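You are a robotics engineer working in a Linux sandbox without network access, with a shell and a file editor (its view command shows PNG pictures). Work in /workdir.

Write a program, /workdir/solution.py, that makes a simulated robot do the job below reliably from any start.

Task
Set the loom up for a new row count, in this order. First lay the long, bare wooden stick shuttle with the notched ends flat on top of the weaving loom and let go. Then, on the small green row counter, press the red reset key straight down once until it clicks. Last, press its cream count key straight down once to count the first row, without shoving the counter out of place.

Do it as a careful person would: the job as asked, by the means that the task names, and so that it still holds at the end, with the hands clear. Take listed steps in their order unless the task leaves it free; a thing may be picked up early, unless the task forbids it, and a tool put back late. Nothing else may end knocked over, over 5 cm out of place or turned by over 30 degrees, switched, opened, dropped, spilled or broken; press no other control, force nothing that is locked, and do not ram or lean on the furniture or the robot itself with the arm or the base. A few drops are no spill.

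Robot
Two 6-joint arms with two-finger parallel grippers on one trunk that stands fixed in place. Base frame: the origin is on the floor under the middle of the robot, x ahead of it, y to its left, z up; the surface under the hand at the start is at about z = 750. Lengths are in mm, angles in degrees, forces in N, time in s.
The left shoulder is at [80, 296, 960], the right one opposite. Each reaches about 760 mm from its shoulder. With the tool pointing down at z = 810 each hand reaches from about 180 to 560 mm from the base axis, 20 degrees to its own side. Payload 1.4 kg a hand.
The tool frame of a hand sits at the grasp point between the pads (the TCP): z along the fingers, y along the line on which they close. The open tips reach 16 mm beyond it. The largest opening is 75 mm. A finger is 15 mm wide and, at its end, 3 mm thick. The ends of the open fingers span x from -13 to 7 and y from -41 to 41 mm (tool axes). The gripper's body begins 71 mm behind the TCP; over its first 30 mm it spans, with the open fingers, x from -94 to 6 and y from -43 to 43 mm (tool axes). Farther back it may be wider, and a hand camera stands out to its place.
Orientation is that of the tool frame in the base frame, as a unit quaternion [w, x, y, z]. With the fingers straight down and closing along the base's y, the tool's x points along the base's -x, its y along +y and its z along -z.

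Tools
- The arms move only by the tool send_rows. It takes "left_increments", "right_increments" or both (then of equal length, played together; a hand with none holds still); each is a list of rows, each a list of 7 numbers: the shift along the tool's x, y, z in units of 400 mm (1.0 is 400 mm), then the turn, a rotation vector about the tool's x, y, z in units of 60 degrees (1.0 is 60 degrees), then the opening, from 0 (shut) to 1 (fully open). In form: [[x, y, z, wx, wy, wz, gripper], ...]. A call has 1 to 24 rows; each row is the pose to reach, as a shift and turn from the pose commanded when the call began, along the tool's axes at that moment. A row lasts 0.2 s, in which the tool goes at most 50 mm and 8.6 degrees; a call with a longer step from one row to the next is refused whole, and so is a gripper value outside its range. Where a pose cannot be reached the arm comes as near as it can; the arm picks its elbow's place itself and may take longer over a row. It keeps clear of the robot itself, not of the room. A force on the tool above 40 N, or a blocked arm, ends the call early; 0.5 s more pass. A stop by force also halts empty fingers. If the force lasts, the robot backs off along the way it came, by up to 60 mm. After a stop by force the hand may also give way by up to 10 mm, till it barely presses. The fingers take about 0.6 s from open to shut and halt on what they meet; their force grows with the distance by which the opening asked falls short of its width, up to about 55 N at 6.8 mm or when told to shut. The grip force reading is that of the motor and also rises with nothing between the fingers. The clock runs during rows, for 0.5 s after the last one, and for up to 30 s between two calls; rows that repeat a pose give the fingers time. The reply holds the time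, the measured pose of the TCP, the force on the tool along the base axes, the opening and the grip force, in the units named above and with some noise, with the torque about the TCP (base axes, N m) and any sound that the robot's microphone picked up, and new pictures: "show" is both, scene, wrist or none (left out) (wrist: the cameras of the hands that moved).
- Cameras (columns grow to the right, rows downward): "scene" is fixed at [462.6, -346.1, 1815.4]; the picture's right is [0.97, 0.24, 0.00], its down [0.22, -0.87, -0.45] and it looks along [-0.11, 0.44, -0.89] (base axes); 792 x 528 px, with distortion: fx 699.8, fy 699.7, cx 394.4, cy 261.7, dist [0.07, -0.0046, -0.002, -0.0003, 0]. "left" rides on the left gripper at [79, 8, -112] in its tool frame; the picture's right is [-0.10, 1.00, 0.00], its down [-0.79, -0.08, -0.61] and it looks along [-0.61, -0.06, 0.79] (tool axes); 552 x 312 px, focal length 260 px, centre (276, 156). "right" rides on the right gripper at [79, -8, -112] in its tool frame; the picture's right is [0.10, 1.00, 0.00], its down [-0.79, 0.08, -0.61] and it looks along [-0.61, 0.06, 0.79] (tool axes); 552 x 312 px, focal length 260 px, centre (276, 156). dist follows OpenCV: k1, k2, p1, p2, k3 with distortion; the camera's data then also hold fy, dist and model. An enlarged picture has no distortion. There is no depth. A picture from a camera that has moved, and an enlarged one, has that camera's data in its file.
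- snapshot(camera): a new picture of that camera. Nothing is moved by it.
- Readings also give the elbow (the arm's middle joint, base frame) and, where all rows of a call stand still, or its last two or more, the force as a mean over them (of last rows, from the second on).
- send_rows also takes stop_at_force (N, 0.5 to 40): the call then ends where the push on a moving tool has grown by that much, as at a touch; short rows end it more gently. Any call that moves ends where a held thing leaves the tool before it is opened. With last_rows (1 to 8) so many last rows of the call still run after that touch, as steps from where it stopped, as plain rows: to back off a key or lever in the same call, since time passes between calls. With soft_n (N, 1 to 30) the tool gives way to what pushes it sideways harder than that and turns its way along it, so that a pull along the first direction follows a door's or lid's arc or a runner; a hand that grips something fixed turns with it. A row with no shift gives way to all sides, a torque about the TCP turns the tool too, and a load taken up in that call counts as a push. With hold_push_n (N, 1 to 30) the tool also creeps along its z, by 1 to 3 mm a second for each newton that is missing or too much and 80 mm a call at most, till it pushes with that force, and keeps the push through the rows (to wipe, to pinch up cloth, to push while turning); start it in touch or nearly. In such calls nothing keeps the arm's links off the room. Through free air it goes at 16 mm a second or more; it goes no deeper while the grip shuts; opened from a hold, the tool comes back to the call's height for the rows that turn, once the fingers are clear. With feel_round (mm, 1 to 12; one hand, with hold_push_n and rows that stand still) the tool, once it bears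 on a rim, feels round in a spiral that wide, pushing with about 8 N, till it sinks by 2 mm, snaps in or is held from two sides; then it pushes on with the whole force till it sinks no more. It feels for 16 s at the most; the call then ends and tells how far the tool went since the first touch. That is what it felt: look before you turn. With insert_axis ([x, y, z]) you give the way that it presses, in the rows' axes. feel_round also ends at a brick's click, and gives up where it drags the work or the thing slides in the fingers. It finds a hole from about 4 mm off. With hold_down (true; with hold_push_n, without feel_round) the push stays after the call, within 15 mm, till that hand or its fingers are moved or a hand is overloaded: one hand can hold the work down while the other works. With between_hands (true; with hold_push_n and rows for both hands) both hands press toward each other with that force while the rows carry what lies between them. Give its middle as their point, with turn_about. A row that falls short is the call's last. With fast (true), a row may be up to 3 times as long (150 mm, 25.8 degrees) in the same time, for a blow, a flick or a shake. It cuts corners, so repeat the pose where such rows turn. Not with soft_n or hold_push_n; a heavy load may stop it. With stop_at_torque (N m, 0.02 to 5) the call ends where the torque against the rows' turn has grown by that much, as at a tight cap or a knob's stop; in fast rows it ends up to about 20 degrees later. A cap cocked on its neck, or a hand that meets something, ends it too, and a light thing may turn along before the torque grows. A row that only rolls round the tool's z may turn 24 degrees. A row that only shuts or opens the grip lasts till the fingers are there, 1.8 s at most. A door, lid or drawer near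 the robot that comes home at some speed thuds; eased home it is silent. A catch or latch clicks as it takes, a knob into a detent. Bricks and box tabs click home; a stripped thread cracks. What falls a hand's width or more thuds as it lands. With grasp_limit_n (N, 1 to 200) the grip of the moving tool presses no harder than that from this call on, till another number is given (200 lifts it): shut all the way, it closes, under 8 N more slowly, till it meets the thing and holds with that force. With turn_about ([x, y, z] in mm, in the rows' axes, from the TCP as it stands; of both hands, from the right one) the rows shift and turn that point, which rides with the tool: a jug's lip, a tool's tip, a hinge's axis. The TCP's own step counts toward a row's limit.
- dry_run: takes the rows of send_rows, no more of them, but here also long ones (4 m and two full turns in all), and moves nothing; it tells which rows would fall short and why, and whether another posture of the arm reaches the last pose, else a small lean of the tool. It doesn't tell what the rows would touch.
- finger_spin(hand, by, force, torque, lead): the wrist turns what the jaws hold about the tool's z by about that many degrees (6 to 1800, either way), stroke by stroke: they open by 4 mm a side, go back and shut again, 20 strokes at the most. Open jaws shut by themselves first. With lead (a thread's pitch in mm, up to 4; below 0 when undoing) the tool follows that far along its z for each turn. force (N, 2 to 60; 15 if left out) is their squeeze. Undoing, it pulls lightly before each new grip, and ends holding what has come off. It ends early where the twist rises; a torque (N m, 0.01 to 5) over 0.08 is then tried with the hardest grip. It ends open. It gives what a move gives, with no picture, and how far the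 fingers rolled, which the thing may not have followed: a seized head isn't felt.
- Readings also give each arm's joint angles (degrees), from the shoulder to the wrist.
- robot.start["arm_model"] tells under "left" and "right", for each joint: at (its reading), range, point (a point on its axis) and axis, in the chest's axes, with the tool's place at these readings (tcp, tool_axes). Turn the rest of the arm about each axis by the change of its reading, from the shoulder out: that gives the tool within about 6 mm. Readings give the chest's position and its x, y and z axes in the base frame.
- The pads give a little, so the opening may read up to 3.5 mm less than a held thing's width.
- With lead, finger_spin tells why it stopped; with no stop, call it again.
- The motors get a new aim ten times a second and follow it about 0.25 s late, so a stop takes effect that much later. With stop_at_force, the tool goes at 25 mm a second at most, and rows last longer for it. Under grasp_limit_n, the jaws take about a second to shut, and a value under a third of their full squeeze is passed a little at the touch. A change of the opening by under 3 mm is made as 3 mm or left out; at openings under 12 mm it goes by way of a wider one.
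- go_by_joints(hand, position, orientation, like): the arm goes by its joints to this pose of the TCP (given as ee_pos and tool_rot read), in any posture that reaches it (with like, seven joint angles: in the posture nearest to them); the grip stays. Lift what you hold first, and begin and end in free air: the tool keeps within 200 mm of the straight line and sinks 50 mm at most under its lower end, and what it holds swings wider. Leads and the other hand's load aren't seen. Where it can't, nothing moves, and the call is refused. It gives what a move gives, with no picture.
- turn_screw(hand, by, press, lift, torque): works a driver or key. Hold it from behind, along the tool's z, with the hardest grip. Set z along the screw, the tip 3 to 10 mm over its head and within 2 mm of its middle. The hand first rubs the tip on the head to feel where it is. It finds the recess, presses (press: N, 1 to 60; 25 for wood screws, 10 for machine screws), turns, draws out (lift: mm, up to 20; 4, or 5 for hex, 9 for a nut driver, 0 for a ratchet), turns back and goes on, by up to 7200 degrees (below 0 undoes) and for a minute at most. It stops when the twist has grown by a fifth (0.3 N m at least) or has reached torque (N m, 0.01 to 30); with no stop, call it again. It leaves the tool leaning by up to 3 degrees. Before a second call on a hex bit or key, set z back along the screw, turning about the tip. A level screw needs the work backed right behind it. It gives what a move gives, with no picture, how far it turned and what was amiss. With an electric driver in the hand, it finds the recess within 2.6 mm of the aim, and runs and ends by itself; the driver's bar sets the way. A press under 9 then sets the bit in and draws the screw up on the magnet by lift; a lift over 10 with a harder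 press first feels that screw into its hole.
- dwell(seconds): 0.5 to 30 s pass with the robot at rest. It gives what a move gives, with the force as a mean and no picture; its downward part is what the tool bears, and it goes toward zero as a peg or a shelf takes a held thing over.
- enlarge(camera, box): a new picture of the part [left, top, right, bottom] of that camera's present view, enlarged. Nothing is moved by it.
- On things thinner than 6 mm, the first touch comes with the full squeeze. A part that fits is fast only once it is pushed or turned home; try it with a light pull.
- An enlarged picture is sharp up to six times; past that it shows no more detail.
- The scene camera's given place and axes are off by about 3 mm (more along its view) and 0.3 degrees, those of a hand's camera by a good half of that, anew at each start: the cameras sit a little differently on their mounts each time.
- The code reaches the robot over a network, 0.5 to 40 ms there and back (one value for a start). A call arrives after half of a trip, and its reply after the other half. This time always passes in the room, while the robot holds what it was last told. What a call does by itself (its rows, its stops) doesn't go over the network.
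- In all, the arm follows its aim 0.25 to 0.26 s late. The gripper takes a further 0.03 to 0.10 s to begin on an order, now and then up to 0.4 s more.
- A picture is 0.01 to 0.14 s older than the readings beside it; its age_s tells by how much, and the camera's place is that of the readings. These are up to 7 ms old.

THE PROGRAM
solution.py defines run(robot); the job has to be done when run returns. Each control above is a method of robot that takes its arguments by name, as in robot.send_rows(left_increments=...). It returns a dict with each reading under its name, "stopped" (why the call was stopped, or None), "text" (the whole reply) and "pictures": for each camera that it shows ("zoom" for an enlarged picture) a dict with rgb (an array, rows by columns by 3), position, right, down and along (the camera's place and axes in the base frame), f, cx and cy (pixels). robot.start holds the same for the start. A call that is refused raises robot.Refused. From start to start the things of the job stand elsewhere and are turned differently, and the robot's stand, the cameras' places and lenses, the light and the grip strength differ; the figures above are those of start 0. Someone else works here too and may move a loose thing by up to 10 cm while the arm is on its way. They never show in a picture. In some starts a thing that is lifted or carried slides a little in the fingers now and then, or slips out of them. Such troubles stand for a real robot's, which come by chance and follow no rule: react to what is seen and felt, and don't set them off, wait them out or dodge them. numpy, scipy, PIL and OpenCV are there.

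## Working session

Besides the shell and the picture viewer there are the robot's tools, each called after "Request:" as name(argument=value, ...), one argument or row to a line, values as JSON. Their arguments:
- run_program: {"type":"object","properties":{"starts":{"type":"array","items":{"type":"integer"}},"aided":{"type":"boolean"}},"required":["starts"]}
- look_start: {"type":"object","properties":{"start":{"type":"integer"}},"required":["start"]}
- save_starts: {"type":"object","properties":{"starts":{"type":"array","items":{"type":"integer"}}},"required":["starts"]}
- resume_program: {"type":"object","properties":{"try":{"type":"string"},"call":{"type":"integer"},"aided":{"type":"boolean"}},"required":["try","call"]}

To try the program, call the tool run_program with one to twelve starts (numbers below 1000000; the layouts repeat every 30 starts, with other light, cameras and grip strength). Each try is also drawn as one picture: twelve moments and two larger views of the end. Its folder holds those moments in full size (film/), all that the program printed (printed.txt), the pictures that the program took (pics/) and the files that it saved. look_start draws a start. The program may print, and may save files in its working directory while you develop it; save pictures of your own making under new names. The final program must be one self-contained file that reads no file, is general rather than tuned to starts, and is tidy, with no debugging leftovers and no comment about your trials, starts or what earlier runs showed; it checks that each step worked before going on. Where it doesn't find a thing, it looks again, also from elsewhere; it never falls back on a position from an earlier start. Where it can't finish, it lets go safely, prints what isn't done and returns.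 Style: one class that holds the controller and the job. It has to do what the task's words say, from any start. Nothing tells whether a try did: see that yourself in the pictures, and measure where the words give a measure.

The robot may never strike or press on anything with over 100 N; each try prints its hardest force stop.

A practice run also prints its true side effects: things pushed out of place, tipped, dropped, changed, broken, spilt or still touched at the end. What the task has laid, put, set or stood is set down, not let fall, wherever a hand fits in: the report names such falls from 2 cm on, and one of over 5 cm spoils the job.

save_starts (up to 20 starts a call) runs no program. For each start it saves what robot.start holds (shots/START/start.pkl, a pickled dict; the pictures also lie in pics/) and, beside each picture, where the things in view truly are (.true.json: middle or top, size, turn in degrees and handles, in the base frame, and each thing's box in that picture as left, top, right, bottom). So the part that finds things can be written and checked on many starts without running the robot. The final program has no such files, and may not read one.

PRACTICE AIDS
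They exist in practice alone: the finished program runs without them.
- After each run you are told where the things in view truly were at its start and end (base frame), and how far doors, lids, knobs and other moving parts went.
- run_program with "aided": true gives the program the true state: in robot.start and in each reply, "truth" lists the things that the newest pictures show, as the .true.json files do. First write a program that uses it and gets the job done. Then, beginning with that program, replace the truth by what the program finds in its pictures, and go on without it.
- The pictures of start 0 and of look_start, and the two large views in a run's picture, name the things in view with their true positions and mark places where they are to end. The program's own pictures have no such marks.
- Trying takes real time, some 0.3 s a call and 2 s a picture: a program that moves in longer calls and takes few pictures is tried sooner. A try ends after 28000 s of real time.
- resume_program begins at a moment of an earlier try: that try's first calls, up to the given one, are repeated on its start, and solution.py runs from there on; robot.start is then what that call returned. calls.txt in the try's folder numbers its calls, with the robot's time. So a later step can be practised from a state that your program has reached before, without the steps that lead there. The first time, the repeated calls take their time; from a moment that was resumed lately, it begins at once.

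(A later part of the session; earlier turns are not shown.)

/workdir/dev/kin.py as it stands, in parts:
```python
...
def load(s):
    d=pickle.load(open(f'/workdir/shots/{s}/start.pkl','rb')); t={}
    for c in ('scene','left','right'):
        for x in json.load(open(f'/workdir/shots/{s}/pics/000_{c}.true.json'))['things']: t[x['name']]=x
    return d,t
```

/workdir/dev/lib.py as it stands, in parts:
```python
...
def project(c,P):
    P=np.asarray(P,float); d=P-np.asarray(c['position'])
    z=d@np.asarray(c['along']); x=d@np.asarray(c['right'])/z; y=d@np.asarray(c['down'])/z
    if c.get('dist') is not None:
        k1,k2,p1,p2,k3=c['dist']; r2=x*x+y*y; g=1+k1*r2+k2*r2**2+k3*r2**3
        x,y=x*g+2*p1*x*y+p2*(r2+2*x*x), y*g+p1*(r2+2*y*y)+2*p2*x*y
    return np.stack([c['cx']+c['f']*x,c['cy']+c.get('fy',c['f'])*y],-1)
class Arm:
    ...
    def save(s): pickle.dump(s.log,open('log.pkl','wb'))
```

Request:
run_program(
  starts=[0,1,7,24],
  aided=true,
)

```text
start 0: the program ran to its end; ended at 48 s after 38 calls; force stops 0; side effects: none; picture: runs/004_start0/film.png
truly, at the start (base frame, mm): long stick shuttle middle [574.0, -32.0, 753.0], turned -180.0 degrees; weaving loom middle [494.0, 294.0, 763.0], turned -14.0 degrees; row counter reset key middle [301.0, -10.0, 771.0], slid to -0.0 (shut 0.0, open 2.0); row counter count key middle [301.0, -44.0, 771.0], slid to -0.0 (shut 0.0, open 2.0); yellow weft yarn middle [353.0, 199.0, 766.0]; yellow weft yarn middle [352.0, 200.0, 766.0]; yellow weft yarn middle [330.0, 195.0, 768.0]; yellow weft yarn middle [327.0, 196.0, 768.0]; yellow weft yarn middle [341.0, 211.0, 759.0]; yellow weft yarn middle [338.0, 215.0, 758.0]; white weft yarn middle [385.0, 155.0, 757.0]; white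 weft yarn middle [383.0, 154.0, 757.0]; copper weaving needle middle [413.0, 107.0, 752.0], turned 6.0 degrees; warp thread middle [550.0, 212.0, 773.0]; warp thread middle [551.0, 217.0, 773.0]; warp thread middle [553.0, 223.0, 773.0]
truly, at the end (base frame, mm): long stick shuttle middle [615.0, 21.0, 753.0], turned 164.0 degrees; weaving loom middle [494.0, 294.0, 763.0], turned -14.0 degrees; row counter reset key middle [301.0, -10.0, 771.0], slid to -0.0 (shut 0.0, open 2.0); row counter count key middle [301.0, -44.0, 771.0], slid to -0.0 (shut 0.0, open 2.0); warp thread middle [555.0, 227.0, 773.0]; warp thread middle [556.0, 233.0, 773.0]; warp thread middle [553.0, 223.0, 773.0]; warp thread middle [558.0, 238.0, 773.0]; warp thread middle [551.0, 217.0, 773.0]; warp thread middle [560.0, 243.0, 773.0]; warp thread middle [550.0, 212.0, 773.0]; warp thread middle [561.0, 248.0, 773.0]; warp thread middle [562.0, 254.0, 773.0]; warp thread middle [563.0, 259.0, 773.0]; warp thread middle [564.0, 264.0, 773.0]; warp thread middle [565.0, 269.0, 773.0]
truly, parts that move: row counter reset key slides from 0 (shut) to 2 (open) mm: -0 at the start, -0 to -0 on the way, -0 at the end; row counter count key slides from 0 (shut) to 2 (open) mm: -0 at the start, -0 to -0 on the way, -0 at the end; kitchen scale tare button slides from 0 (shut) to 2 (open) mm: -0 at the start, -0 to -0 on the way, -0 at the end; cloth beam wing nut turns from 0 (shut) to 180 (open) degrees: 0 at the start, 0 to 0 on the way, 0 at the end; warp beam wing nut turns from 0 (shut) to 180 (open) degrees: 0 at the start, 0 to 0 on the way, 0 at the end
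ot err [-0.4  0.6 -0.2] F [-1.5, -2.0, -1.5] None t 17.0
right aim [ 330 -250  930] got [ 333.3 -245.5  933.3] rot err [ 0.1 -1.1 -0.6] F [4.3, 2.1, 0.2] None t 19.0
right aim [ 230 -540  960] got [ 227.8 -541.6  957.1] rot err [ 0.2 -0.1  0.3] F [-2.5, 4.7, -3.4] None t 21.1
left aim [380 200 930] got [378.3 199.7 931.7] rot err [-0.5  0.1 -0. ] F [-3.6, 1.9, -1.3] None t 23.7
left aim [430. -12. 900.] got [434.1 -10.9 900.4] rot err [-0.2 -0.4 -0.2] F [-7.8, 8.5, -1.9] None t 25.4
left aim [430. -12. 900.] got [432.2 -11.  900.4] rot err [-0.2 -0.   0.2] F [-0.9, 2.8, -0.2] None t 26.2
left aim [490. -32. 840.] got [483.8 -33.6 840.4] rot err [ 0.1  0.8 -0.3] F [-6.9, 5.3, 1.1] None t 27.3
left aim [490. -32. 840.] got [491.2 -33.7 841.1] rot err [ 0.  -0.4  0. ] F [2.4, -2.0, 0.1] None t 28.1
left aim [490. -32. 790.] got [492.1 -33.6 793.2] rot err [-0.  -0.5  0.2] F [-5.2, 3.9, 1.4] None t 29.1
left aim [490. -32. 790.] got [490.4 -30.7 787.4] rot err [0.3 0.2 0.2] F [-5.9, 3.9, 0.2] None t 29.8
left aim [490. -32. 850.] got [488.6 -29.1 834.4] rot err [1.  1.1 0.1] F [-3.8, 3.2, -2.4] None t 30.8
left aim [490. -32. 850.] got [491.5 -31.9 854.2] rot err [-0.3 -0.2 -0.1] F [11.1, -10.6, 0.8] None t 31.7
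left aim [494. 194. 853.] got [497.  195.7 851.9] rot err [-0.1 -0.3  0.1] F [5.8, -1.1, 0.0] None t 33.7
left aim [494. 194. 853.] got [495.3 195.4 854. ] rot err [-0.1 -0.4 -0. ] F [4.5, -0.9, 0.0] None t 34.5
left aim [504. 334. 853.] got [500.6 328.1 860.2] rot err [-0.4  0.   0. ] F [-6.1, -1.0, -0.7] None t 36.4
left aim [504. 334. 853.] got [502.5 334.2 852.9] rot err [-0.2  0.2 -0.3] F [-4.0, -1.8, -0.8] None t 37.2
left aim [504. 334. 818.] got [508.3 335.1 820.5] rot err [ 0.2 -0.8  0. ] F [1.0, 0.6, 1.4] None t 37.9
left aim [504. 334. 818.] got [504.2 335.1 816.8] rot err [ 0.2  0.  -0.1] F [1.4, -0.7, 0.8] None t 38.7
left aim [504. 334. 853.] got [502.4 335.  843.9] rot err [-0.5  1.4  0. ] F [3.7, 0.9, -1.0] None t 40.1
left aim [504. 334. 853.] got [503.  334.5 852.8] rot err [ 0.2 -0.  -0.1] F [2.9, 0.9, -0.5] None t 40.8
left aim [494. 294. 853.] got [494.7 291.1 860.9] rot err [ 0.2 -1.1 -0.1] F [-0.9, 0.1, -0.7] None t 43.8
left aim [494. 294. 853.] got [493.2 295.  852.5] rot err [0.1 0.2 0.3] F [-3.8, -1.8, 0.7] None t 44.5
left aim [484. 254. 853.] got [484.5 255.9 845.8] rot err [-0.5  0.8  0. ] F [-2.7, 0.9, -1.0] None t 47.5
left aim [484. 254. 853.] got [484.3 254.  851.6] rot err [0.2 0.1 0. ] F [2.8, 0.2, -1.0] None t 48.2

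start 1: the program ran to its end; ended at 49 s after 38 calls; force stops 0; side effects: none; picture: runs/004_start1/film.png
truly, at the start (base frame, mm): long stick shuttle middle [591.0, -47.0, 753.0], turned -4.0 degrees; weaving loom middle [494.0, 244.0, 763.0], turned -14.0 degrees; row counter reset key middle [301.0, -60.0, 771.0], slid to -0.0 (shut 0.0, open 2.0); row counter count key middle [301.0, -94.0, 771.0], slid to -0.0 (shut 0.0, open 2.0); yellow weft yarn middle [353.0, 149.0, 766.0]; yellow weft yarn middle [352.0, 150.0, 766.0]; yellow weft yarn middle [330.0, 145.0, 768.0]; yellow weft yarn middle [327.0, 146.0, 768.0]; yellow weft yarn middle [341.0, 161.0, 759.0]; white weft yarn middle [383.0, 104.0, 757.0]; white weft yarn middle [385.0, 105.0, 757.0]; yellow weft yarn middle [338.0, 165.0, 758.0]; copper weaving needle middle [413.0, 57.0, 752.0], turned 6.0 degrees; copper weaving needle middle [326.0, 55.0, 753.0], turned -87.0 degrees; row counter middle [290.0, -80.0, 759.0], turned 90.0 degrees; warp thread middle [550.0, 162.0, 773.0]
truly, at the end (base frame, mm): long stick shuttle middle [591.0, -47.0, 753.0], turned -4.0 degrees; weaving loom middle [494.0, 244.0, 763.0], turned -14.0 degrees; row counter reset key middle [301.0, -60.0, 771.0], slid to -0.0 (shut 0.0, open 2.0); row counter count key middle [301.0, -94.0, 771.0], slid to -0.0 (shut 0.0, open 2.0); warp thread middle [556.0, 183.0, 773.0]; warp thread middle [558.0, 188.0, 773.0]; warp thread middle [560.0, 193.0, 773.0]; warp thread middle [555.0, 177.0, 773.0]; warp thread middle [561.0, 198.0, 773.0]; warp thread middle [553.0, 173.0, 773.0]; warp thread middle [562.0, 204.0, 773.0]; warp thread middle [551.0, 167.0, 773.0]; warp thread middle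 [563.0, 209.0, 773.0]; warp thread middle [550.0, 162.0, 773.0]; warp thread middle [564.0, 214.0, 773.0]; warp thread middle [565.0, 219.0, 773.0]
truly, parts that move: row counter reset key slides from 0 (shut) to 2 (open) mm: -0 at the start, -0 to -0 on the way, -0 at the end; row counter count key slides from 0 (shut) to 2 (open) mm: -0 at the start, -0 to -0 on the way, -0 at the end; kitchen scale tare button slides from 0 (shut) to 2 (open) mm: -0 at the start, -0 to -0 on the way, -0 at the end; cloth beam wing nut turns from 0 (shut) to 180 (open) degrees: 0 at the start, 0 to 0 on the way, 0 at the end; warp beam wing nut turns from 0 (shut) to 180 (open) degrees: 0 at the start, 0 to 0 on the way, 0 at the end
r [ 0.   0.  -0.2] F [6.0, 2.2, -1.9] None t 18.5
right aim [ 330 -250  930] got [ 326.8 -247.4  929.4] rot err [-0.6 -0.2 -0.6] F [-1.1, -0.7, -2.6] None t 20.2
right aim [ 230 -540  960] got [ 231.  -539.2  959.1] rot err [ 0.1 -0.3  0.1] F [-2.8, 5.2, -2.3] None t 22.3
left aim [380 200 930] got [377.2 199.8 932.6] rot err [-0.6  0.6 -0. ] F [-7.3, 4.0, -2.6] None t 24.9
left aim [430. -27. 900.] got [431.5 -28.1 903.7] rot err [-0.4 -0.6 -0. ] F [-6.3, 8.3, -1.3] None t 26.7
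left aim [430. -27. 900.] got [431.6 -27.5 900.9] rot err [-0.1 -0.3 -0.1] F [-0.5, 0.7, 1.7] None t 27.4
left aim [490. -47. 840.] got [489.6 -45.8 838.3] rot err [ 0.1  0.6 -0.1] F [4.3, -4.1, 0.8] None t 28.5
left aim [490. -47. 840.] got [490.9 -46.6 838. ] rot err [ 0.1  0.  -0.1] F [-4.2, 2.9, 0.2] None t 29.2
left aim [490. -47. 790.] got [492.1 -48.8 794.3] rot err [-0.2 -0.3 -0. ] F [5.6, -4.5, 0.3] None t 30.3
left aim [490. -47. 790.] got [489.7 -46.  787.1] rot err [ 0.2  0.  -0.1] F [1.5, -2.2, 1.1] None t 31.0
left aim [490. -47. 850.] got [487.9 -44.7 833.5] rot err [ 1.1  1.3 -0. ] F [-6.4, 5.5, -3.1] None t 31.9
left aim [490. -47. 850.] got [490.4 -48.  853.7] rot err [-0.1 -0.2  0.1] F [10.5, -10.4, 0.2] None t 32.8
left aim [494. 144. 853.] got [497.1 142.6 855. ] rot err [-0.3 -1.   0.4] F [8.9, -3.4, -0.5] None t 34.5
left aim [494. 144. 853.] got [490.9 145.8 852.3] rot err [0.2 0.4 0.3] F [-3.1, 0.4, -0.9] None t 35.2
left aim [504. 284. 853.] got [504.  281.3 860.9] rot err [-0.4 -1.  -0.2] F [-0.1, -1.1, 0.9] None t 37.2
left aim [504. 284. 853.] got [503.  284.3 853.3] rot err [-0.1  0.3 -0.2] F [-7.1, -0.9, 0.0] None t 37.9
left aim [504. 284. 818.] got [507.7 284.7 820.9] rot err [-0.  -0.2 -0.3] F [0.0, -0.2, 2.9] None t 38.7
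left aim [504. 284. 818.] got [500.  284.5 810.5] rot err [-0.   0.7  0.2] F [6.6, 0.0, -0.4] None t 39.4
left aim [504. 284. 853.] got [504.3 287.4 849.8] rot err [-0.1  0.5  0.2] F [4.3, 0.3, -0.9] None t 40.8
left aim [504. 284. 853.] got [503.6 283.4 851. ] rot err [-0.1  0.5 -0.2] F [6.6, -1.0, -0.6] None t 41.5
left aim [494. 244. 853.] got [496.1 241.1 863.3] rot err [ 0.4 -1.5 -0.3] F [-2.7, -1.1, -0.4] None t 44.4
left aim [494. 244. 853.] got [494.  244.9 852.9] rot err [0.2 0.1 0.2] F [-2.9, 0.0, 1.0] None t 45.1
left aim [484. 204. 853.] got [483.7 205.5 844.7] rot err [-0.6  0.7  0.1] F [8.0, -1.2, -0.5] None t 48.1
left aim [484. 204. 853.] got [481.7 204.7 849.8] rot err [0.4 0.8 0. ] F [0.3, 0.1, -2.2] None t 48.8

start 7: the program ran to its end; ended at 49 s after 38 calls; force stops 0; side effects: none; picture: runs/004_start7/film.png
truly, at the start (base frame, mm): long stick shuttle middle [509.0, -38.0, 753.0], turned -177.0 degrees; weaving loom middle [494.0, 244.0, 763.0], turned -14.0 degrees; row counter reset key middle [301.0, -60.0, 771.0], slid to -0.0 (shut 0.0, open 2.0); row counter count key middle [301.0, -94.0, 771.0], slid to -0.0 (shut 0.0, open 2.0); yellow weft yarn middle [330.0, 145.0, 768.0]; yellow weft yarn middle [327.0, 146.0, 768.0]; yellow weft yarn middle [353.0, 149.0, 766.0]; yellow weft yarn middle [352.0, 150.0, 766.0]; yellow weft yarn middle [341.0, 161.0, 759.0]; yellow weft yarn middle [338.0, 165.0, 758.0]; white weft yarn middle [383.0, 104.0, 757.0]; white weft yarn middle [385.0, 105.0, 757.0]; copper weaving needle middle [326.0, 55.0, 753.0], turned -87.0 degrees; copper weaving needle middle [413.0, 57.0, 752.0], turned 6.0 degrees; row counter middle [290.0, -80.0, 759.0], turned 90.0 degrees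; small shuttle with yellow yarn middle [330.0, -250.0, 755.0], turned -178.0 degrees
truly, at the end (base frame, mm): long stick shuttle middle [509.0, -38.0, 753.0], turned -177.0 degrees; weaving loom middle [494.0, 244.0, 763.0], turned -14.0 degrees; row counter reset key middle [301.0, -60.0, 771.0], slid to -0.0 (shut 0.0, open 2.0); row counter count key middle [301.0, -94.0, 771.0], slid to -0.0 (shut 0.0, open 2.0); warp thread middle [556.0, 183.0, 773.0]; warp thread middle [555.0, 177.0, 773.0]; warp thread middle [558.0, 188.0, 773.0]; warp thread middle [553.0, 173.0, 773.0]; warp thread middle [560.0, 193.0, 773.0]; warp thread middle [551.0, 167.0, 773.0]; warp thread middle [561.0, 198.0, 773.0]; warp thread middle [550.0, 162.0, 773.0]; warp thread middle [562.0, 204.0, 773.0]; warp thread middle [563.0, 209.0, 773.0]; warp thread middle [564.0, 214.0, 773.0]; warp thread middle [565.0, 219.0, 773.0]
truly, parts that move: row counter reset key slides from 0 (shut) to 2 (open) mm: -0 at the start, -0 to -0 on the way, -0 at the end; row counter count key slides from 0 (shut) to 2 (open) mm: -0 at the start, -0 to -0 on the way, -0 at the end; kitchen scale tare button slides from 0 (shut) to 2 (open) mm: -0 at the start, -0 to -0 on the way, -0 at the end; cloth beam wing nut turns from 0 (shut) to 180 (open) degrees: 0 at the start, 0 to 0 on the way, 0 at the end; warp beam wing nut turns from 0 (shut) to 180 (open) degrees: 0 at the start, 0 to 0 on the way, 0 at the end
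] rot err [ 0.  -0.1 -0.1] F [3.6, 2.3, -0.8] None t 18.4
right aim [ 330 -250  930] got [ 326.4 -250.9  928.9] rot err [-0.2  0.3 -0.6] F [-3.7, -0.6, -3.3] None t 20.2
right aim [ 230 -540  960] got [ 232.3 -540.4  962.3] rot err [-0.2 -0.7  0.2] F [-4.9, 5.2, -2.8] None t 22.5
left aim [380 200 930] got [372.7 202.  934.7] rot err [-0.6  0.5 -0. ] F [-5.9, 3.2, -3.3] None t 25.1
left aim [409. -18. 900.] got [412.7 -20.2 901.5] rot err [-0.4 -0.4 -0.2] F [-5.8, 8.0, -1.1] None t 26.8
left aim [409. -18. 900.] got [409.  -16.5 896.1] rot err [ 0.3  0.4 -0.2] F [-7.1, 6.7, -2.0] None t 27.5
left aim [469. -38. 840.] got [466.8 -38.2 845.9] rot err [-0.4 -0.2 -0. ] F [-9.8, 8.0, 0.2] None t 28.6
left aim [469. -38. 840.] got [470.2 -39.8 840.1] rot err [-0.2 -0.1 -0.1] F [1.5, -3.5, 1.7] None t 29.3
left aim [469. -38. 790.] got [472.1 -38.4 794. ] rot err [ 0.1 -0.4  0.2] F [-2.9, 0.7, 2.9] None t 30.2
left aim [469. -38. 790.] got [467.4 -35.2 782.8] rot err [0.5 0.2 0.2] F [-4.9, 3.5, 1.6] None t 31.0
left aim [469. -38. 850.] got [468.5 -35.6 838. ] rot err [0.8 0.8 0. ] F [-0.7, 0.6, -3.3] None t 31.9
left aim [469. -38. 850.] got [469.5 -38.  850.2] rot err [-0.1  0.  -0.1] F [-1.0, 0.2, -2.7] None t 32.6
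left aim [494. 144. 853.] got [495.  141.5 854.2] rot err [-0.5 -0.5  0.3] F [5.5, -2.8, -1.9] None t 34.6
left aim [494. 144. 853.] got [492.8 143.1 853.7] rot err [-0.3  0.  -0.2] F [3.0, -2.0, -1.0] None t 35.4
left aim [504. 284. 853.] got [503.9 282.3 863.6] rot err [ 0.1 -0.6 -0. ] F [2.7, -0.2, 1.2] None t 37.4
left aim [504. 284. 853.] got [503.  284.8 855. ] rot err [-0.1  0.2 -0. ] F [-1.0, -1.0, 1.3] None t 38.1
left aim [504. 284. 818.] got [507.6 283.  817.2] rot err [-0.1 -0.3 -0.2] F [-1.8, 0.2, 2.1] None t 38.9
left aim [504. 284. 818.] got [502.3 283.7 812.8] rot err [0.  0.7 0.3] F [-2.9, 0.2, 0.5] None t 39.6
left aim [504. 284. 853.] got [503.2 289.3 847.4] rot err [0.1 0.8 0. ] F [7.1, -0.7, -0.5] None t 41.0
left aim [504. 284. 853.] got [503.9 283.4 852.8] rot err [ 0.1 -0.3 -0.1] F [3.1, 0.2, -1.0] None t 41.8
left aim [494. 244. 853.] got [494.5 241.8 861.5] rot err [-0.  -1.2 -0.4] F [0.3, -0.1, 0.3] None t 44.7
left aim [494. 244. 853.] got [493.3 243.7 854.8] rot err [ 0.1 -0.1  0.2] F [-8.2, 0.2, -0.3] None t 45.4
left aim [484. 204. 853.] got [484.4 206.5 844.4] rot err [-0.5  0.9  0.3] F [0.1, 0.1, -0.2] None t 48.3
left aim [484. 204. 853.] got [483.  204.3 851.2] rot err [0.2 0.4 0. ] F [4.8, -0.8, -0.9] None t 49.0

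start 24: the program ran to its end; ended at 49 s after 38 calls; force stops 0; side effects: none; picture: runs/004_start24/film.png
truly, at the start (base frame, mm): long stick shuttle middle [560.0, -48.0, 753.0], turned -17.0 degrees; weaving loom middle [544.0, 244.0, 763.0], turned -14.0 degrees; row counter reset key middle [351.0, -60.0, 771.0], slid to -0.0 (shut 0.0, open 2.0); row counter count key middle [351.0, -94.0, 771.0], slid to -0.0 (shut 0.0, open 2.0); cloth beam wing nut middle [286.0, 129.0, 764.0], turned to 0.0 degrees (shut 0.0, open 180.0); yellow weft yarn middle [377.0, 146.0, 768.0]; yellow weft yarn middle [380.0, 145.0, 768.0]; yellow weft yarn middle [403.0, 149.0, 766.0]; yellow weft yarn middle [402.0, 150.0, 766.0]; yellow weft yarn middle [388.0, 165.0, 758.0]; yellow weft yarn middle [391.0, 161.0, 759.0]; row counter middle [340.0, -80.0, 759.0], turned 90.0 degrees; copper weaving needle middle [376.0, 55.0, 753.0], turned -87.0 degrees; white weft yarn middle [433.0, 104.0, 757.0]; white weft yarn middle [435.0, 105.0, 757.0]; small shuttle with yellow yarn middle [380.0, -250.0, 755.0], turned -178.0 degrees
truly, at the end (base frame, mm): long stick shuttle middle [633.0, -37.0, 753.0], turned -16.0 degrees; weaving loom middle [544.0, 244.0, 763.0], turned -14.0 degrees; row counter reset key middle [351.0, -60.0, 771.0], slid to -0.0 (shut 0.0, open 2.0); row counter count key middle [351.0, -94.0, 771.0], slid to -0.0 (shut 0.0, open 2.0); warp thread middle [606.0, 183.0, 773.0]; warp thread middle [605.0, 177.0, 773.0]; warp thread middle [608.0, 188.0, 773.0]; warp thread middle [603.0, 173.0, 773.0]; warp thread middle [610.0, 193.0, 773.0]; warp thread middle [611.0, 198.0, 773.0]; warp thread middle [601.0,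 167.0, 773.0]; warp thread middle [612.0, 204.0, 773.0]; warp thread middle [600.0, 162.0, 773.0]; warp thread middle [613.0, 209.0, 773.0]; warp thread middle [614.0, 214.0, 773.0]; warp thread middle [615.0, 219.0, 773.0]
truly, parts that move: row counter reset key slides from 0 (shut) to 2 (open) mm: -0 at the start, -0 to -0 on the way, -0 at the end; row counter count key slides from 0 (shut) to 2 (open) mm: -0 at the start, -0 to -0 on the way, -0 at the end; cloth beam wing nut turns from 0 (shut) to 180 (open) degrees: 0 at the start, 0 to 0 on the way, 0 at the end; kitchen scale tare button slides from 0 (shut) to 2 (open) mm: -0 at the start, -0 to -0 on the way, -0 at the end
-0.1 -0.1 -0.2] F [5.7, 2.5, -0.8] None t 18.1
right aim [ 330 -250  930] got [ 330.9 -249.5  929.2] rot err [-0.1 -1.1 -0.6] F [6.1, 1.2, 0.6] None t 20.0
right aim [ 230 -540  960] got [ 228.8 -537.3  957.2] rot err [ 0.1  0.3 -0.1] F [-3.7, 5.7, -3.4] None t 22.1
left aim [380 200 930] got [379.9 200.4 928.5] rot err [-0.8  0.4 -0.3] F [-4.3, 2.3, -2.2] None t 24.6
left aim [430. -28. 900.] got [431.3 -26.  902.5] rot err [-0.3 -0.1  0. ] F [-7.9, 8.1, -2.0] None t 26.4
left aim [430. -28. 900.] got [431.3 -27.4 899.6] rot err [ 0.1  0.1 -0. ] F [-2.4, 3.3, -0.4] None t 27.1
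left aim [490. -48. 840.] got [490.7 -50.7 845.2] rot err [-0.  -0.2  0. ] F [4.1, -3.0, 0.5] None t 28.2
left aim [490. -48. 840.] got [488.8 -47.9 833.8] rot err [ 0.4  0.3 -0. ] F [3.6, -3.5, 0.6] None t 28.9
left aim [490. -48. 790.] got [492.  -49.9 798.6] rot err [-0.4 -0.6 -0. ] F [4.1, -3.4, 0.4] None t 29.9
left aim [490. -48. 790.] got [488.8 -47.7 789.4] rot err [ 0.2 -0.2 -0. ] F [-1.8, 1.6, 2.7] None t 30.6
left aim [490. -48. 850.] got [485.  -43.4 826.2] rot err [ 1.6  1.9 -0. ] F [-4.9, 4.0, -2.2] None t 31.7
left aim [490. -48. 850.] got [491.8 -48.5 853.8] rot err [-0.4 -0.5 -0. ] F [1.2, 0.6, -2.1] None t 32.4
left aim [544. 144. 853.] got [547.7 143.4 855.8] rot err [-0.5 -0.5  0.8] F [5.6, -1.6, -0.6] None t 33.9
left aim [544. 144. 853.] got [542.8 147.2 853. ] rot err [0.2 0.3 0.2] F [-4.6, 0.7, -1.4] None t 34.8
left aim [554. 284. 853.] got [553.  277.7 862.9] rot err [-0.6 -1.2 -0.4] F [-11.6, -0.5, -1.4] None t 36.7
left aim [554. 284. 853.] got [553.3 279.1 861. ] rot err [-0.6 -1.2 -0.4] F [-9.3, -1.6, -0.1] None t 37.5
left aim [554. 284. 818.] got [553.6 284.4 818.7] rot err [-0.2  0.3 -0.3] F [-12.2, -2.6, -0.4] None t 38.5
left aim [554. 284. 818.] got [553.8 283.7 810.8] rot err [ 0.2  0.4 -0.1] F [0.6, 0.0, 1.4] None t 39.2
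left aim [554. 284. 853.] got [553.8 286.6 846.6] rot err [0.  0.7 0.2] F [11.4, -0.2, 0.1] None t 40.5
left aim [554. 284. 853.] got [553.4 284.5 851.4] rot err [0.  0.2 0.2] F [13.7, -1.7, 0.4] None t 41.2
left aim [544. 244. 853.] got [555.2 261.1 864.5] rot err [  0.9  -3.2 -37.9] F [-4.0, 1.4, 0.2] None t 43.4
left aim [544. 244. 853.] got [554.9 257.5 860.3] rot err [  0.8  -3.8 -30.2] F [2.7, -0.2, 0.5] None t 44.5
left aim [534. 204. 853.] got [521.9 205.  845.3] rot err [0.5 3.9 0.2] F [-1.9, 1.8, -1.4] None t 48.2
left aim [534. 204. 853.] got [532.  203.  852.4] rot err [-0.1  0.4  0.3] F [1.4, 0.5, -0.2] None t 49.0
```

```bash
cd /workdir; cat > dev/v.py <<'E'
from lib import *
from PIL import Image
import sys
def sheet(ims,n,name='/workdir/dev/v.png'):
    h=max(i.shape[0] for i in ims); w=max(i.shape[1] for i in ims)
    W=np.zeros((h*((len(ims)+n-1)//n),w*n,3),np.uint8)
    for k,i in enumerate(ims):
        if i.ndim==2: i=np.dstack([i]*3)
        W[k//n*h:k//n*h+i.shape[0],k%n*w:k%n*w+i.shape[1]]=np.clip(i,0,255)
    Image.fromarray(W).save(name)
def pics(run):
    L=pickle.load(open(f'/workdir/runs/{run}/log.pkl','rb'))
    return [(r,c,p) for r in L for c,p in (r.get('pictures') or {}).items()]
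E
cd dev; python3 -c "
from v import *
P=pics('004_start1')
print([c for r,c,p in P])
sheet([p['rgb'] for r,c,p in P[3:]],3)"
```

```text
['scene', 'zoom', 'zoom', 'right', 'right', 'right', 'right', 'right', 'left', 'left', 'left', 'left', 'left', 'left', 'left', 'left', 'left', 'left']
```

View /workdir/dev/v.png

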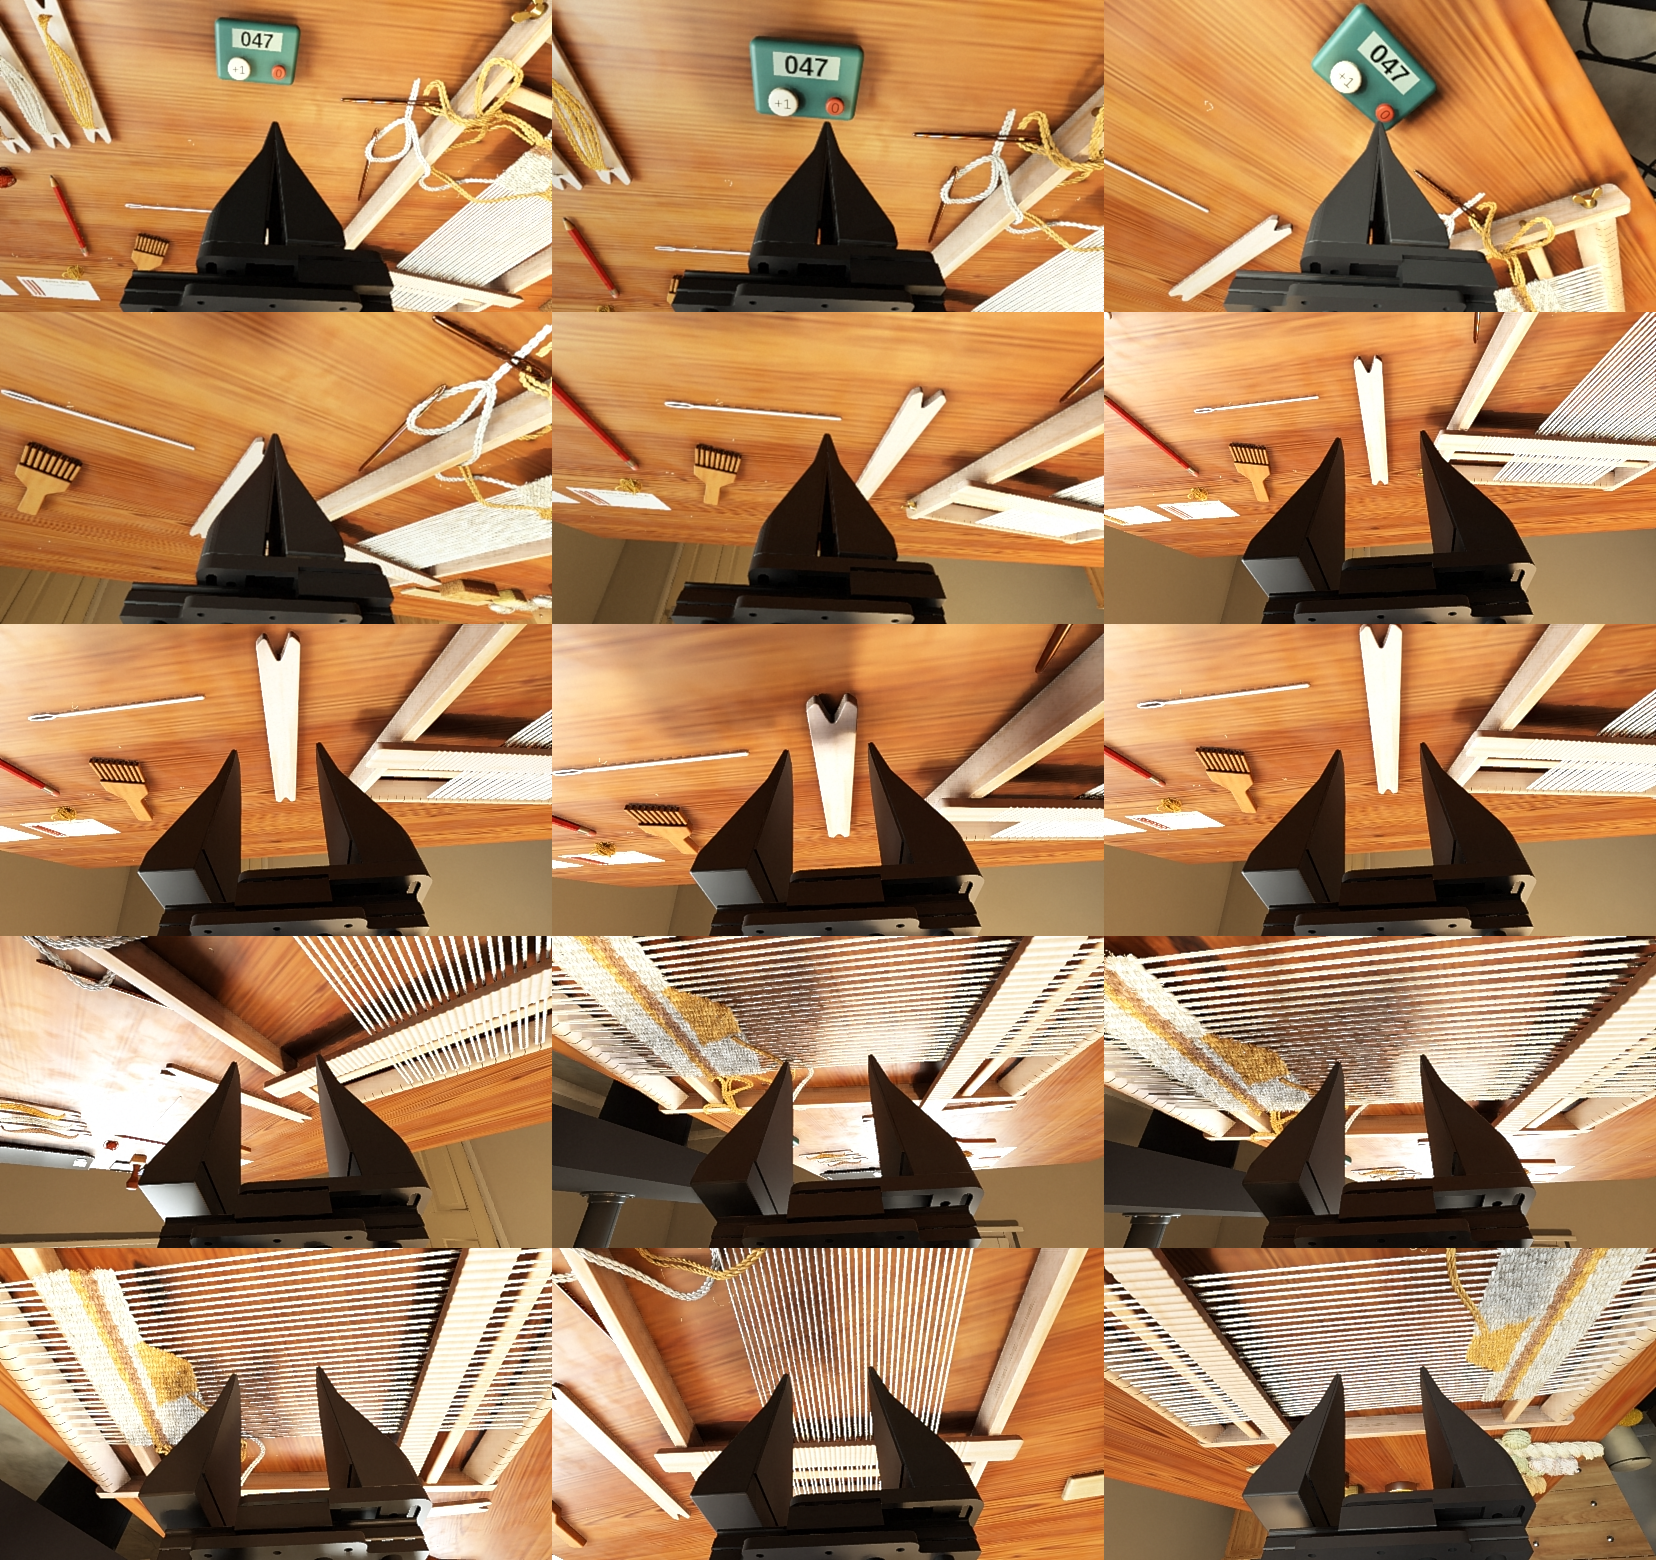

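```bash
cd /workdir/dev; cat >> v.py <<'E'
def ortho(c,x0,x1,y0,y1,z,res=1.,img=None):
    X,Y=np.meshgrid(np.arange(x0,x1,res),np.arange(y0,y1,res),indexing='ij')
    P=np.dstack([X,Y,np.full_like(X,z)]); u=project(c,P).astype(np.float32)
    u[((P-c['position'])@c['along'])<1]=-10
    return cv2.remap(c['rgb'] if img is None else img,u[...,0]-.5,u[...,1]-.5,cv2.INTER_CUBIC)
E
python3 -c "
from v import *
P=pics('004_start1')
def hp(i):
    g=np.log(i[...,1].astype(np.float32)+10); return 128+900*(cv2.GaussianBlur(g,(0,0),1)-cv2.GaussianBlur(g,(0,0),5))
I=[ortho(P[i][2],230,730,-300,200,750.) for i in (1,3,8)]
sheet(I+[hp(i) for i in I],3)
r=P[8][0]; print([(t['name'],t['box']) for t in r['truth']][:3])
t=[t for t in r['truth'] if 'long' in t['name']][0]
import itertools
R=Rot.from_euler('z',t['yaw'],degrees=True).as_matrix()
u=project(P[8][2],[t['centre']+R@(np.array(s)*t['size']/2) for s in itertools.product((-1,1),repeat=3)]); print(u.min(0),u.max(0))
print(json.load(open('../shots/1/pics/000_scene.true.json'))['things'][-2:])
"
```

```text
Traceback (most recent call last):
  File "<string>", line 8, in <module>
    r=P[8][0]; print([(t['name'],t['box']) for t in r['truth']][:3])
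                                 ~^^^^^^^
KeyError: 'box'
```

View /workdir/dev/v.png

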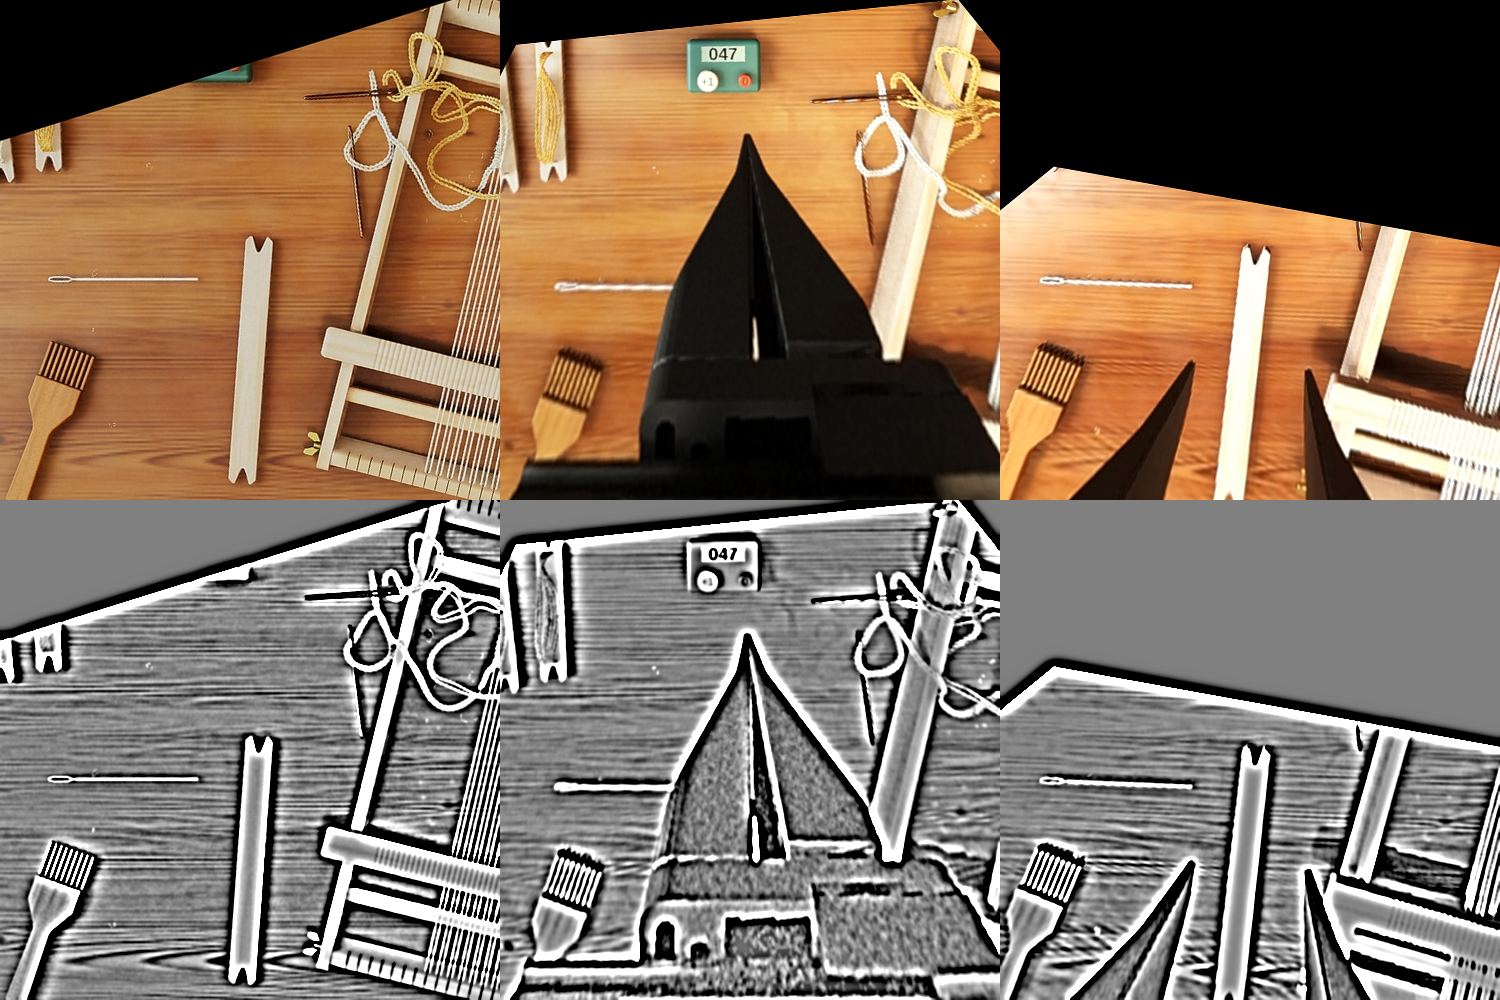

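```bash
cd /workdir/dev; cat > reg.py <<'E'
from v import *
from scipy import ndimage as ndi, optimize
import time
X0,X1,Y0,Y1=150,900,-450,600
def blur(a,s): return cv2.GaussianBlur(a,(0,0),s)
def woodmask(rgb):
    f=blur(rgb.astype(np.float32),.8)+4
    r,g,b=f[...,0],f[...,1],f[...,2]
    return (r>50)&(b<.68*r)&(g<.86*r)&(g>.3*r)
def grain(rgb,ok,s=1.):
    ok=ndi.binary_erosion(ok,iterations=3).astype(np.float32)
    g=np.log(rgb[...,1].astype(np.float32)+10)
    n=lambda a,s: blur(a*ok,s)/(blur(ok,s)+1e-4)
    d=n(g,s)-n(g,4*s+1)
    return d/np.sqrt(n(d*d,8)+.004**2)*ok,ok
def moved(c,R,t,about):
    c=dict(c); c['position']=R@(c['position']-about)+about+t
    for k in('right','down','along'): c[k]=R@c[k]
    return c
def backproject(c,u,z):
    u=np.asarray(u,float)
    d=c['along']+(u[...,:1]-c['cx'])/c['f']*c['right']+(u[...,1:]-c['cy'])/c['f']*c['down']
    return c['position']+d*((z-c['position'][2])/d[...,2:])
def makemap(cams):
    im=None
    for c in cams:
        o=ortho(c,X0,X1,Y0,Y1,750.); m=ortho(c,X0,X1,Y0,Y1,750.,img=np.full(c['rgb'].shape[:2],255,np.uint8))==255
        im=o if im is None else np.where(m[...,None],o,im)
    return im
def register(M,Mok,c,tcp,dbg=None):
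    x=np.zeros(6); rng=np.random.default_rng(0)
    sig=np.array([4,4,4,8,8,8.])
    for rad,spread in ((24,1),(10,.3),(5,.1)):
        cur=moved(c,Rot.from_rotvec(x[:3],degrees=True).as_matrix(),x[3:],tcp)
        o=ortho(cur,X0,X1,Y0,Y1,750.); m=ortho(cur,X0,X1,Y0,Y1,750.,img=np.full(c['rgb'].shape[:2],255,np.uint8))==255
        X,Y=np.meshgrid(np.arange(X0,X1),np.arange(Y0,Y1),indexing='ij')
        h=cur['position'][2]-750; d2=(X-cur['position'][0])**2+(Y-cur['position'][1])**2+h*h
        m&=d2/h/c['f']<2.8
        W,Wok=grain(o,m&woodmask(o))
        S=[];C=[];hw=16
        for i in range(hw+rad,W.shape[0]-hw-rad,20):
            for j in range(hw+rad,W.shape[1]-hw-rad,20):
                if Wok[i-hw:i+hw+1,j-hw:j+hw+1].mean()>.5 and Mok[i-hw:i+hw+1,j-hw:j+hw+1].mean()>.4:
                    S.append(cv2.matchTemplate(M[i-hw-rad:i+hw+rad+1,j-hw-rad:j+hw+rad+1],W[i-hw:i+hw+1,j-hw:j+hw+1],cv2.TM_CCORR)/(2*hw+1)**2); C.append([X0+i,Y0+j,750])
        if len(S)<8: return x,0,len(S)
        S=np.array(S);C=np.array(C,float)
        R0=Rot.from_rotvec(x[:3],degrees=True).as_matrix()
        rays=(C-cur['position'])@R0; arm=c['position']-tcp
        def score(xs,SS):
            R=Rot.from_rotvec(xs[:,:3],degrees=True).as_matrix()
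            p=R@arm+tcp+xs[:,3:]; d=np.einsum('kij,nj->kni',R,rays)
            D=p[:,None,:]+d*((750-p[:,2])[:,None]/d[...,2])[...,None]-C
            v=ndi.map_coordinates(SS,[np.broadcast_to(np.arange(len(C)),D.shape[:2]),D[...,0]+rad,D[...,1]+rad],order=1)
            return v.mean(1)-.002*((xs/sig)**2).sum(1)
        mu=x.copy(); cov=np.diag((sig*spread)**2)
        for it in range(24):
            if rad==24:
                k=[7,7,7,5,5,5,3,3,3,3][it] if it<10 else 1
                SS=ndi.maximum_filter(S,(1,k,k))
            else: SS=S
            xs=rng.multivariate_normal(mu,cov,1500 if it<10 and rad==24 else 300); sc=score(xs,SS); e=xs[np.argsort(-sc)[:40]]
            cov=.3*cov+.7*((e-mu).T@(e-mu))/40; mu=e.mean(0)
        x=mu; q=score(x[None],S)[0]
    if dbg is not None: dbg.append((W,M))
    return x,q,len(S)
if __name__=='__main__':
    out={}
    for run in sys.argv[1:]:
        P=pics(run); im=makemap([p for r,c,p in P[:3]]); M,Mok=grain(im,woodmask(im))
        for r,h,c in P[3:]:
            t=time.time(); x,q,n=register(M,Mok,c,np.array(r[h+'_ee_pos']))
            print(run,h,np.round(r[h+'_ee_pos']),x.round(1),round(q,2),n,round(time.time()-t,1))
            out.setdefault(run,[]).append((h,r[h+'_joint angles'],r[h+'_ee_pos'],x,q,n))
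    pickle.dump(out,open('reg.pkl','wb'))
E
python3 reg.py 004_start0 004_start1 004_start7 004_start24
```

```text
004_start0 right [304.  -9. 882.] [-2.8 -0.5  0.1  5.2 -3.  -2.5] 0.52 206 5.5
004_start0 right [301. -11. 815.] [-2.9 -0.6  0.   5.5 -3.  -2.8] 0.53 156 4.0
004_start0 right [301. -10. 816.] [-2.9 -0.8 -0.1  6.6 -2.1 -1.6] 0.63 163 5.6
004_start0 right [402.  -9. 831.] [-2.4 -0.3  0.3  2.5 -1.7 -2.8] 0.55 155 5.0
004_start0 right [449. -63. 826.] [-2.3  0.2 -0.   1.9 -1.3 -2.8] 0.51 133 4.2
004_start0 left [432. -11. 900.] [-1.2 -3.5 -2.1  2.5 -6.7 -1.9] 0.52 146 5.5
004_start0 left [491. -34. 841.] [-0.7 -3.4 -2.   0.1 -8.6 -0.2] 0.45 106 3.2
004_start0 left [490. -31. 787.] [-0.9 -3.5 -2.2  0.4 -9.3  2. ] 0.43 100 3.4
004_start0 left [492. -32. 854.] [-0.5 -3.7 -2.   0.5 -9.  -1.2] 0.46 104 4.1
004_start0 left [495. 195. 854.] [-1.3 -1.3 -2.7  8.7 -0.4  8.3] 0.39 20 1.6
004_start0 left [502. 334. 853.] [0. 0. 0. 0. 0. 0.] 0 0 0.4
004_start0 left [504. 335. 817.] [0. 0. 0. 0. 0. 0.] 0 0 0.4
004_start0 left [503. 334. 853.] [ -3.8   0.1   0.5   0.4   7.1 -12.7] 0.21 14 1.7
004_start0 left [493. 295. 852.] [-0.5 -4.4 -2.9  3.2 -0.2 -3.6] 0.5 58 2.5
004_start0 left [484. 254. 852.] [0. 0. 0. 0. 0. 0.] 0 0 0.4
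004_start1 right [301. -59. 880.] [-0.7  0.1 -0.6 -1.9 -2.7 -2. ] 0.54 216 5.1
004_start1 right [302. -61. 814.] [-0.5  0.  -0.5 -1.4 -4.8 -2.1] 0.52 168 5.4
004_start1 right [300. -60. 814.] [-0.7  0.2 -0.8 -0.6 -7.6 -1.6] 0.59 169 4.5
004_start1 right [404. -59. 831.] [-0.6  0.8 -0.5 -3.7 -3.  -1.2] 0.59 149 4.5
004_start1 right [ 451. -111.  831.] [-0.4  1.1 -0.6 -2.4 -4.1 -3.1] 0.59 144 4.2
004_start1 left [432. -28. 901.] [-0.2  0.4  2.2 -4.2  1.2 -3. ] 0.62 157 4.4
004_start1 left [491. -47. 838.] [-0.4  0.4  1.9 -4.5  0.8 -3.9] 0.58 122 3.2
004_start1 left [490. -46. 787.] [-0.4  0.8  1.9 -5.1  2.5 -2.7] 0.5 94 2.7
004_start1 left [490. -48. 854.] [-0.1  0.7  2.1 -4.1  3.8 -6.8] 0.58 125 2.9
004_start1 left [491. 146. 852.] [ 0.4 -0.   2.5 -5.8 -0.  -2. ] 0.42 33 1.4
004_start1 left [503. 284. 853.] [0. 0. 0. 0. 0. 0.] 0 7 0.6
004_start1 left [500. 284. 810.] [0. 0. 0. 0. 0. 0.] 0 0 0.3
004_start1 left [504. 283. 851.] [ 0.4  0.1  2.7 -6.4  5.7  2. ] 0.13 51 1.5
004_start1 left [494. 245. 853.] [-0.4 -0.2  2.1 -4.9 -0.2 -1.6] 0.52 86 2.8
004_start1 left [482. 205. 850.] [0. 0. 0. 0. 0. 0.] 0 0 0.4
004_start7 right [304. -60. 882.] [  2.2   1.2  -5.6 -15.3  10.2  -0.7] 0.46 220 4.4
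004_start7 right [301. -60. 814.] [  2.    1.3  -5.6 -14.4  10.2   0.6] 0.46 181 4.1
004_start7 right [299. -61. 816.] [  1.5   1.6  -5.8 -17.1   7.5  -0.6] 0.53 158 4.8
004_start7 right [403. -59. 831.] [  3.2   1.8  -4.1 -18.8   8.    0.1] 0.48 159 4.6
004_start7 right [ 453. -110.  831.] [  4.1   1.1  -3.8 -17.3   9.9  -1.2] 0.51 136 4.0
004_start7 left [409. -16. 896.] [  0.2   0.2  -2.  -12.6  10.2  -3.4] 0.62 168 4.1
004_start7 left [470. -40. 840.] [  0.5   0.3  -2.3 -15.5   9.2  -3.9] 0.58 130 4.2
004_start7 left [467. -35. 783.] [  0.7   0.2  -2.  -14.4  10.3  -2.9] 0.52 84 3.1
004_start7 left [470. -38. 850.] [  0.7  -0.1  -2.1 -13.3   8.9  -5.5] 0.6 131 3.8
004_start7 left [493. 143. 854.] [  0.9  -0.   -1.6 -11.3   7.1   2.1] 0.49 25 1.6
004_start7 left [503. 285. 855.] [0. 0. 0. 0. 0. 0.] 0 2 0.4
004_start7 left [502. 284. 813.] [0. 0. 0. 0. 0. 0.] 0 0 0.6
004_start7 left [504. 283. 853.] [0. 0. 0. 0. 0. 0.] 0 7 0.3
004_start7 left [493. 244. 855.] [ -0.1  -0.4  -2.  -10.3   3.8  -1.3] 0.48 69 2.6
004_start7 left [483. 204. 851.] [0. 0. 0. 0. 0. 0.] 0 2 0.3
004_start24 right [355. -58. 883.] [-0.3 -1.3  4.4  3.3  8.5 -1. ] 0.53 187 6.1
004_start24 right [348. -62. 814.] [-0.2 -1.4  4.5  3.1  8.9 -0.1] 0.54 151 4.4
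004_start24 right [353. -59. 815.] [-0.1 -1.1  4.2  6.1  4.7  0.4] 0.61 146 4.6
004_start24 right [452. -59. 832.] [-0.9 -1.4  4.7  2.   5.2  1.2] 0.55 130 5.0
004_start24 right [ 502. -110.  833.] [-1.8 -1.   4.6  0.8  5.6 -0.3] 0.57 116 3.8
004_start24 left [431. -27. 900.] [ 1.2  0.5  0.1  1.2 14.5 -1.3] 0.54 152 4.7
004_start24 left [489. -48. 834.] [ 1.3  0.6 -0.1 -1.4 10.7 -2.6] 0.53 107 4.9
004_start24 left [489. -48. 789.] [ 1.5  0.7  0.1 -1.2 11.2 -1. ] 0.45 80 3.5
004_start24 left [492. -48. 854.] [ 1.5  0.6 -0.  -1.5  9.9 -2.7] 0.51 107 3.8
004_start24 left [543. 147. 853.] [ 1.1  4.   0.4  2.8 10.1  5.7] 0.43 21 1.6
004_start24 left [553. 279. 861.] [0. 0. 0. 0. 0. 0.] 0 3 0.5
004_start24 left [554. 284. 811.] [0. 0. 0. 0. 0. 0.] 0 0 0.4
004_start24 left [553. 284. 851.] [0. 0. 0. 0. 0. 0.] 0 5 0.4
004_start24 left [555. 258. 860.] [-1.4 -0.7 -0.7 -2.2  9.3 -1. ] 0.38 22 1.9
004_start24 left [532. 203. 852.] [0. 0. 0. 0. 0. 0.] 0 1 0.4
```

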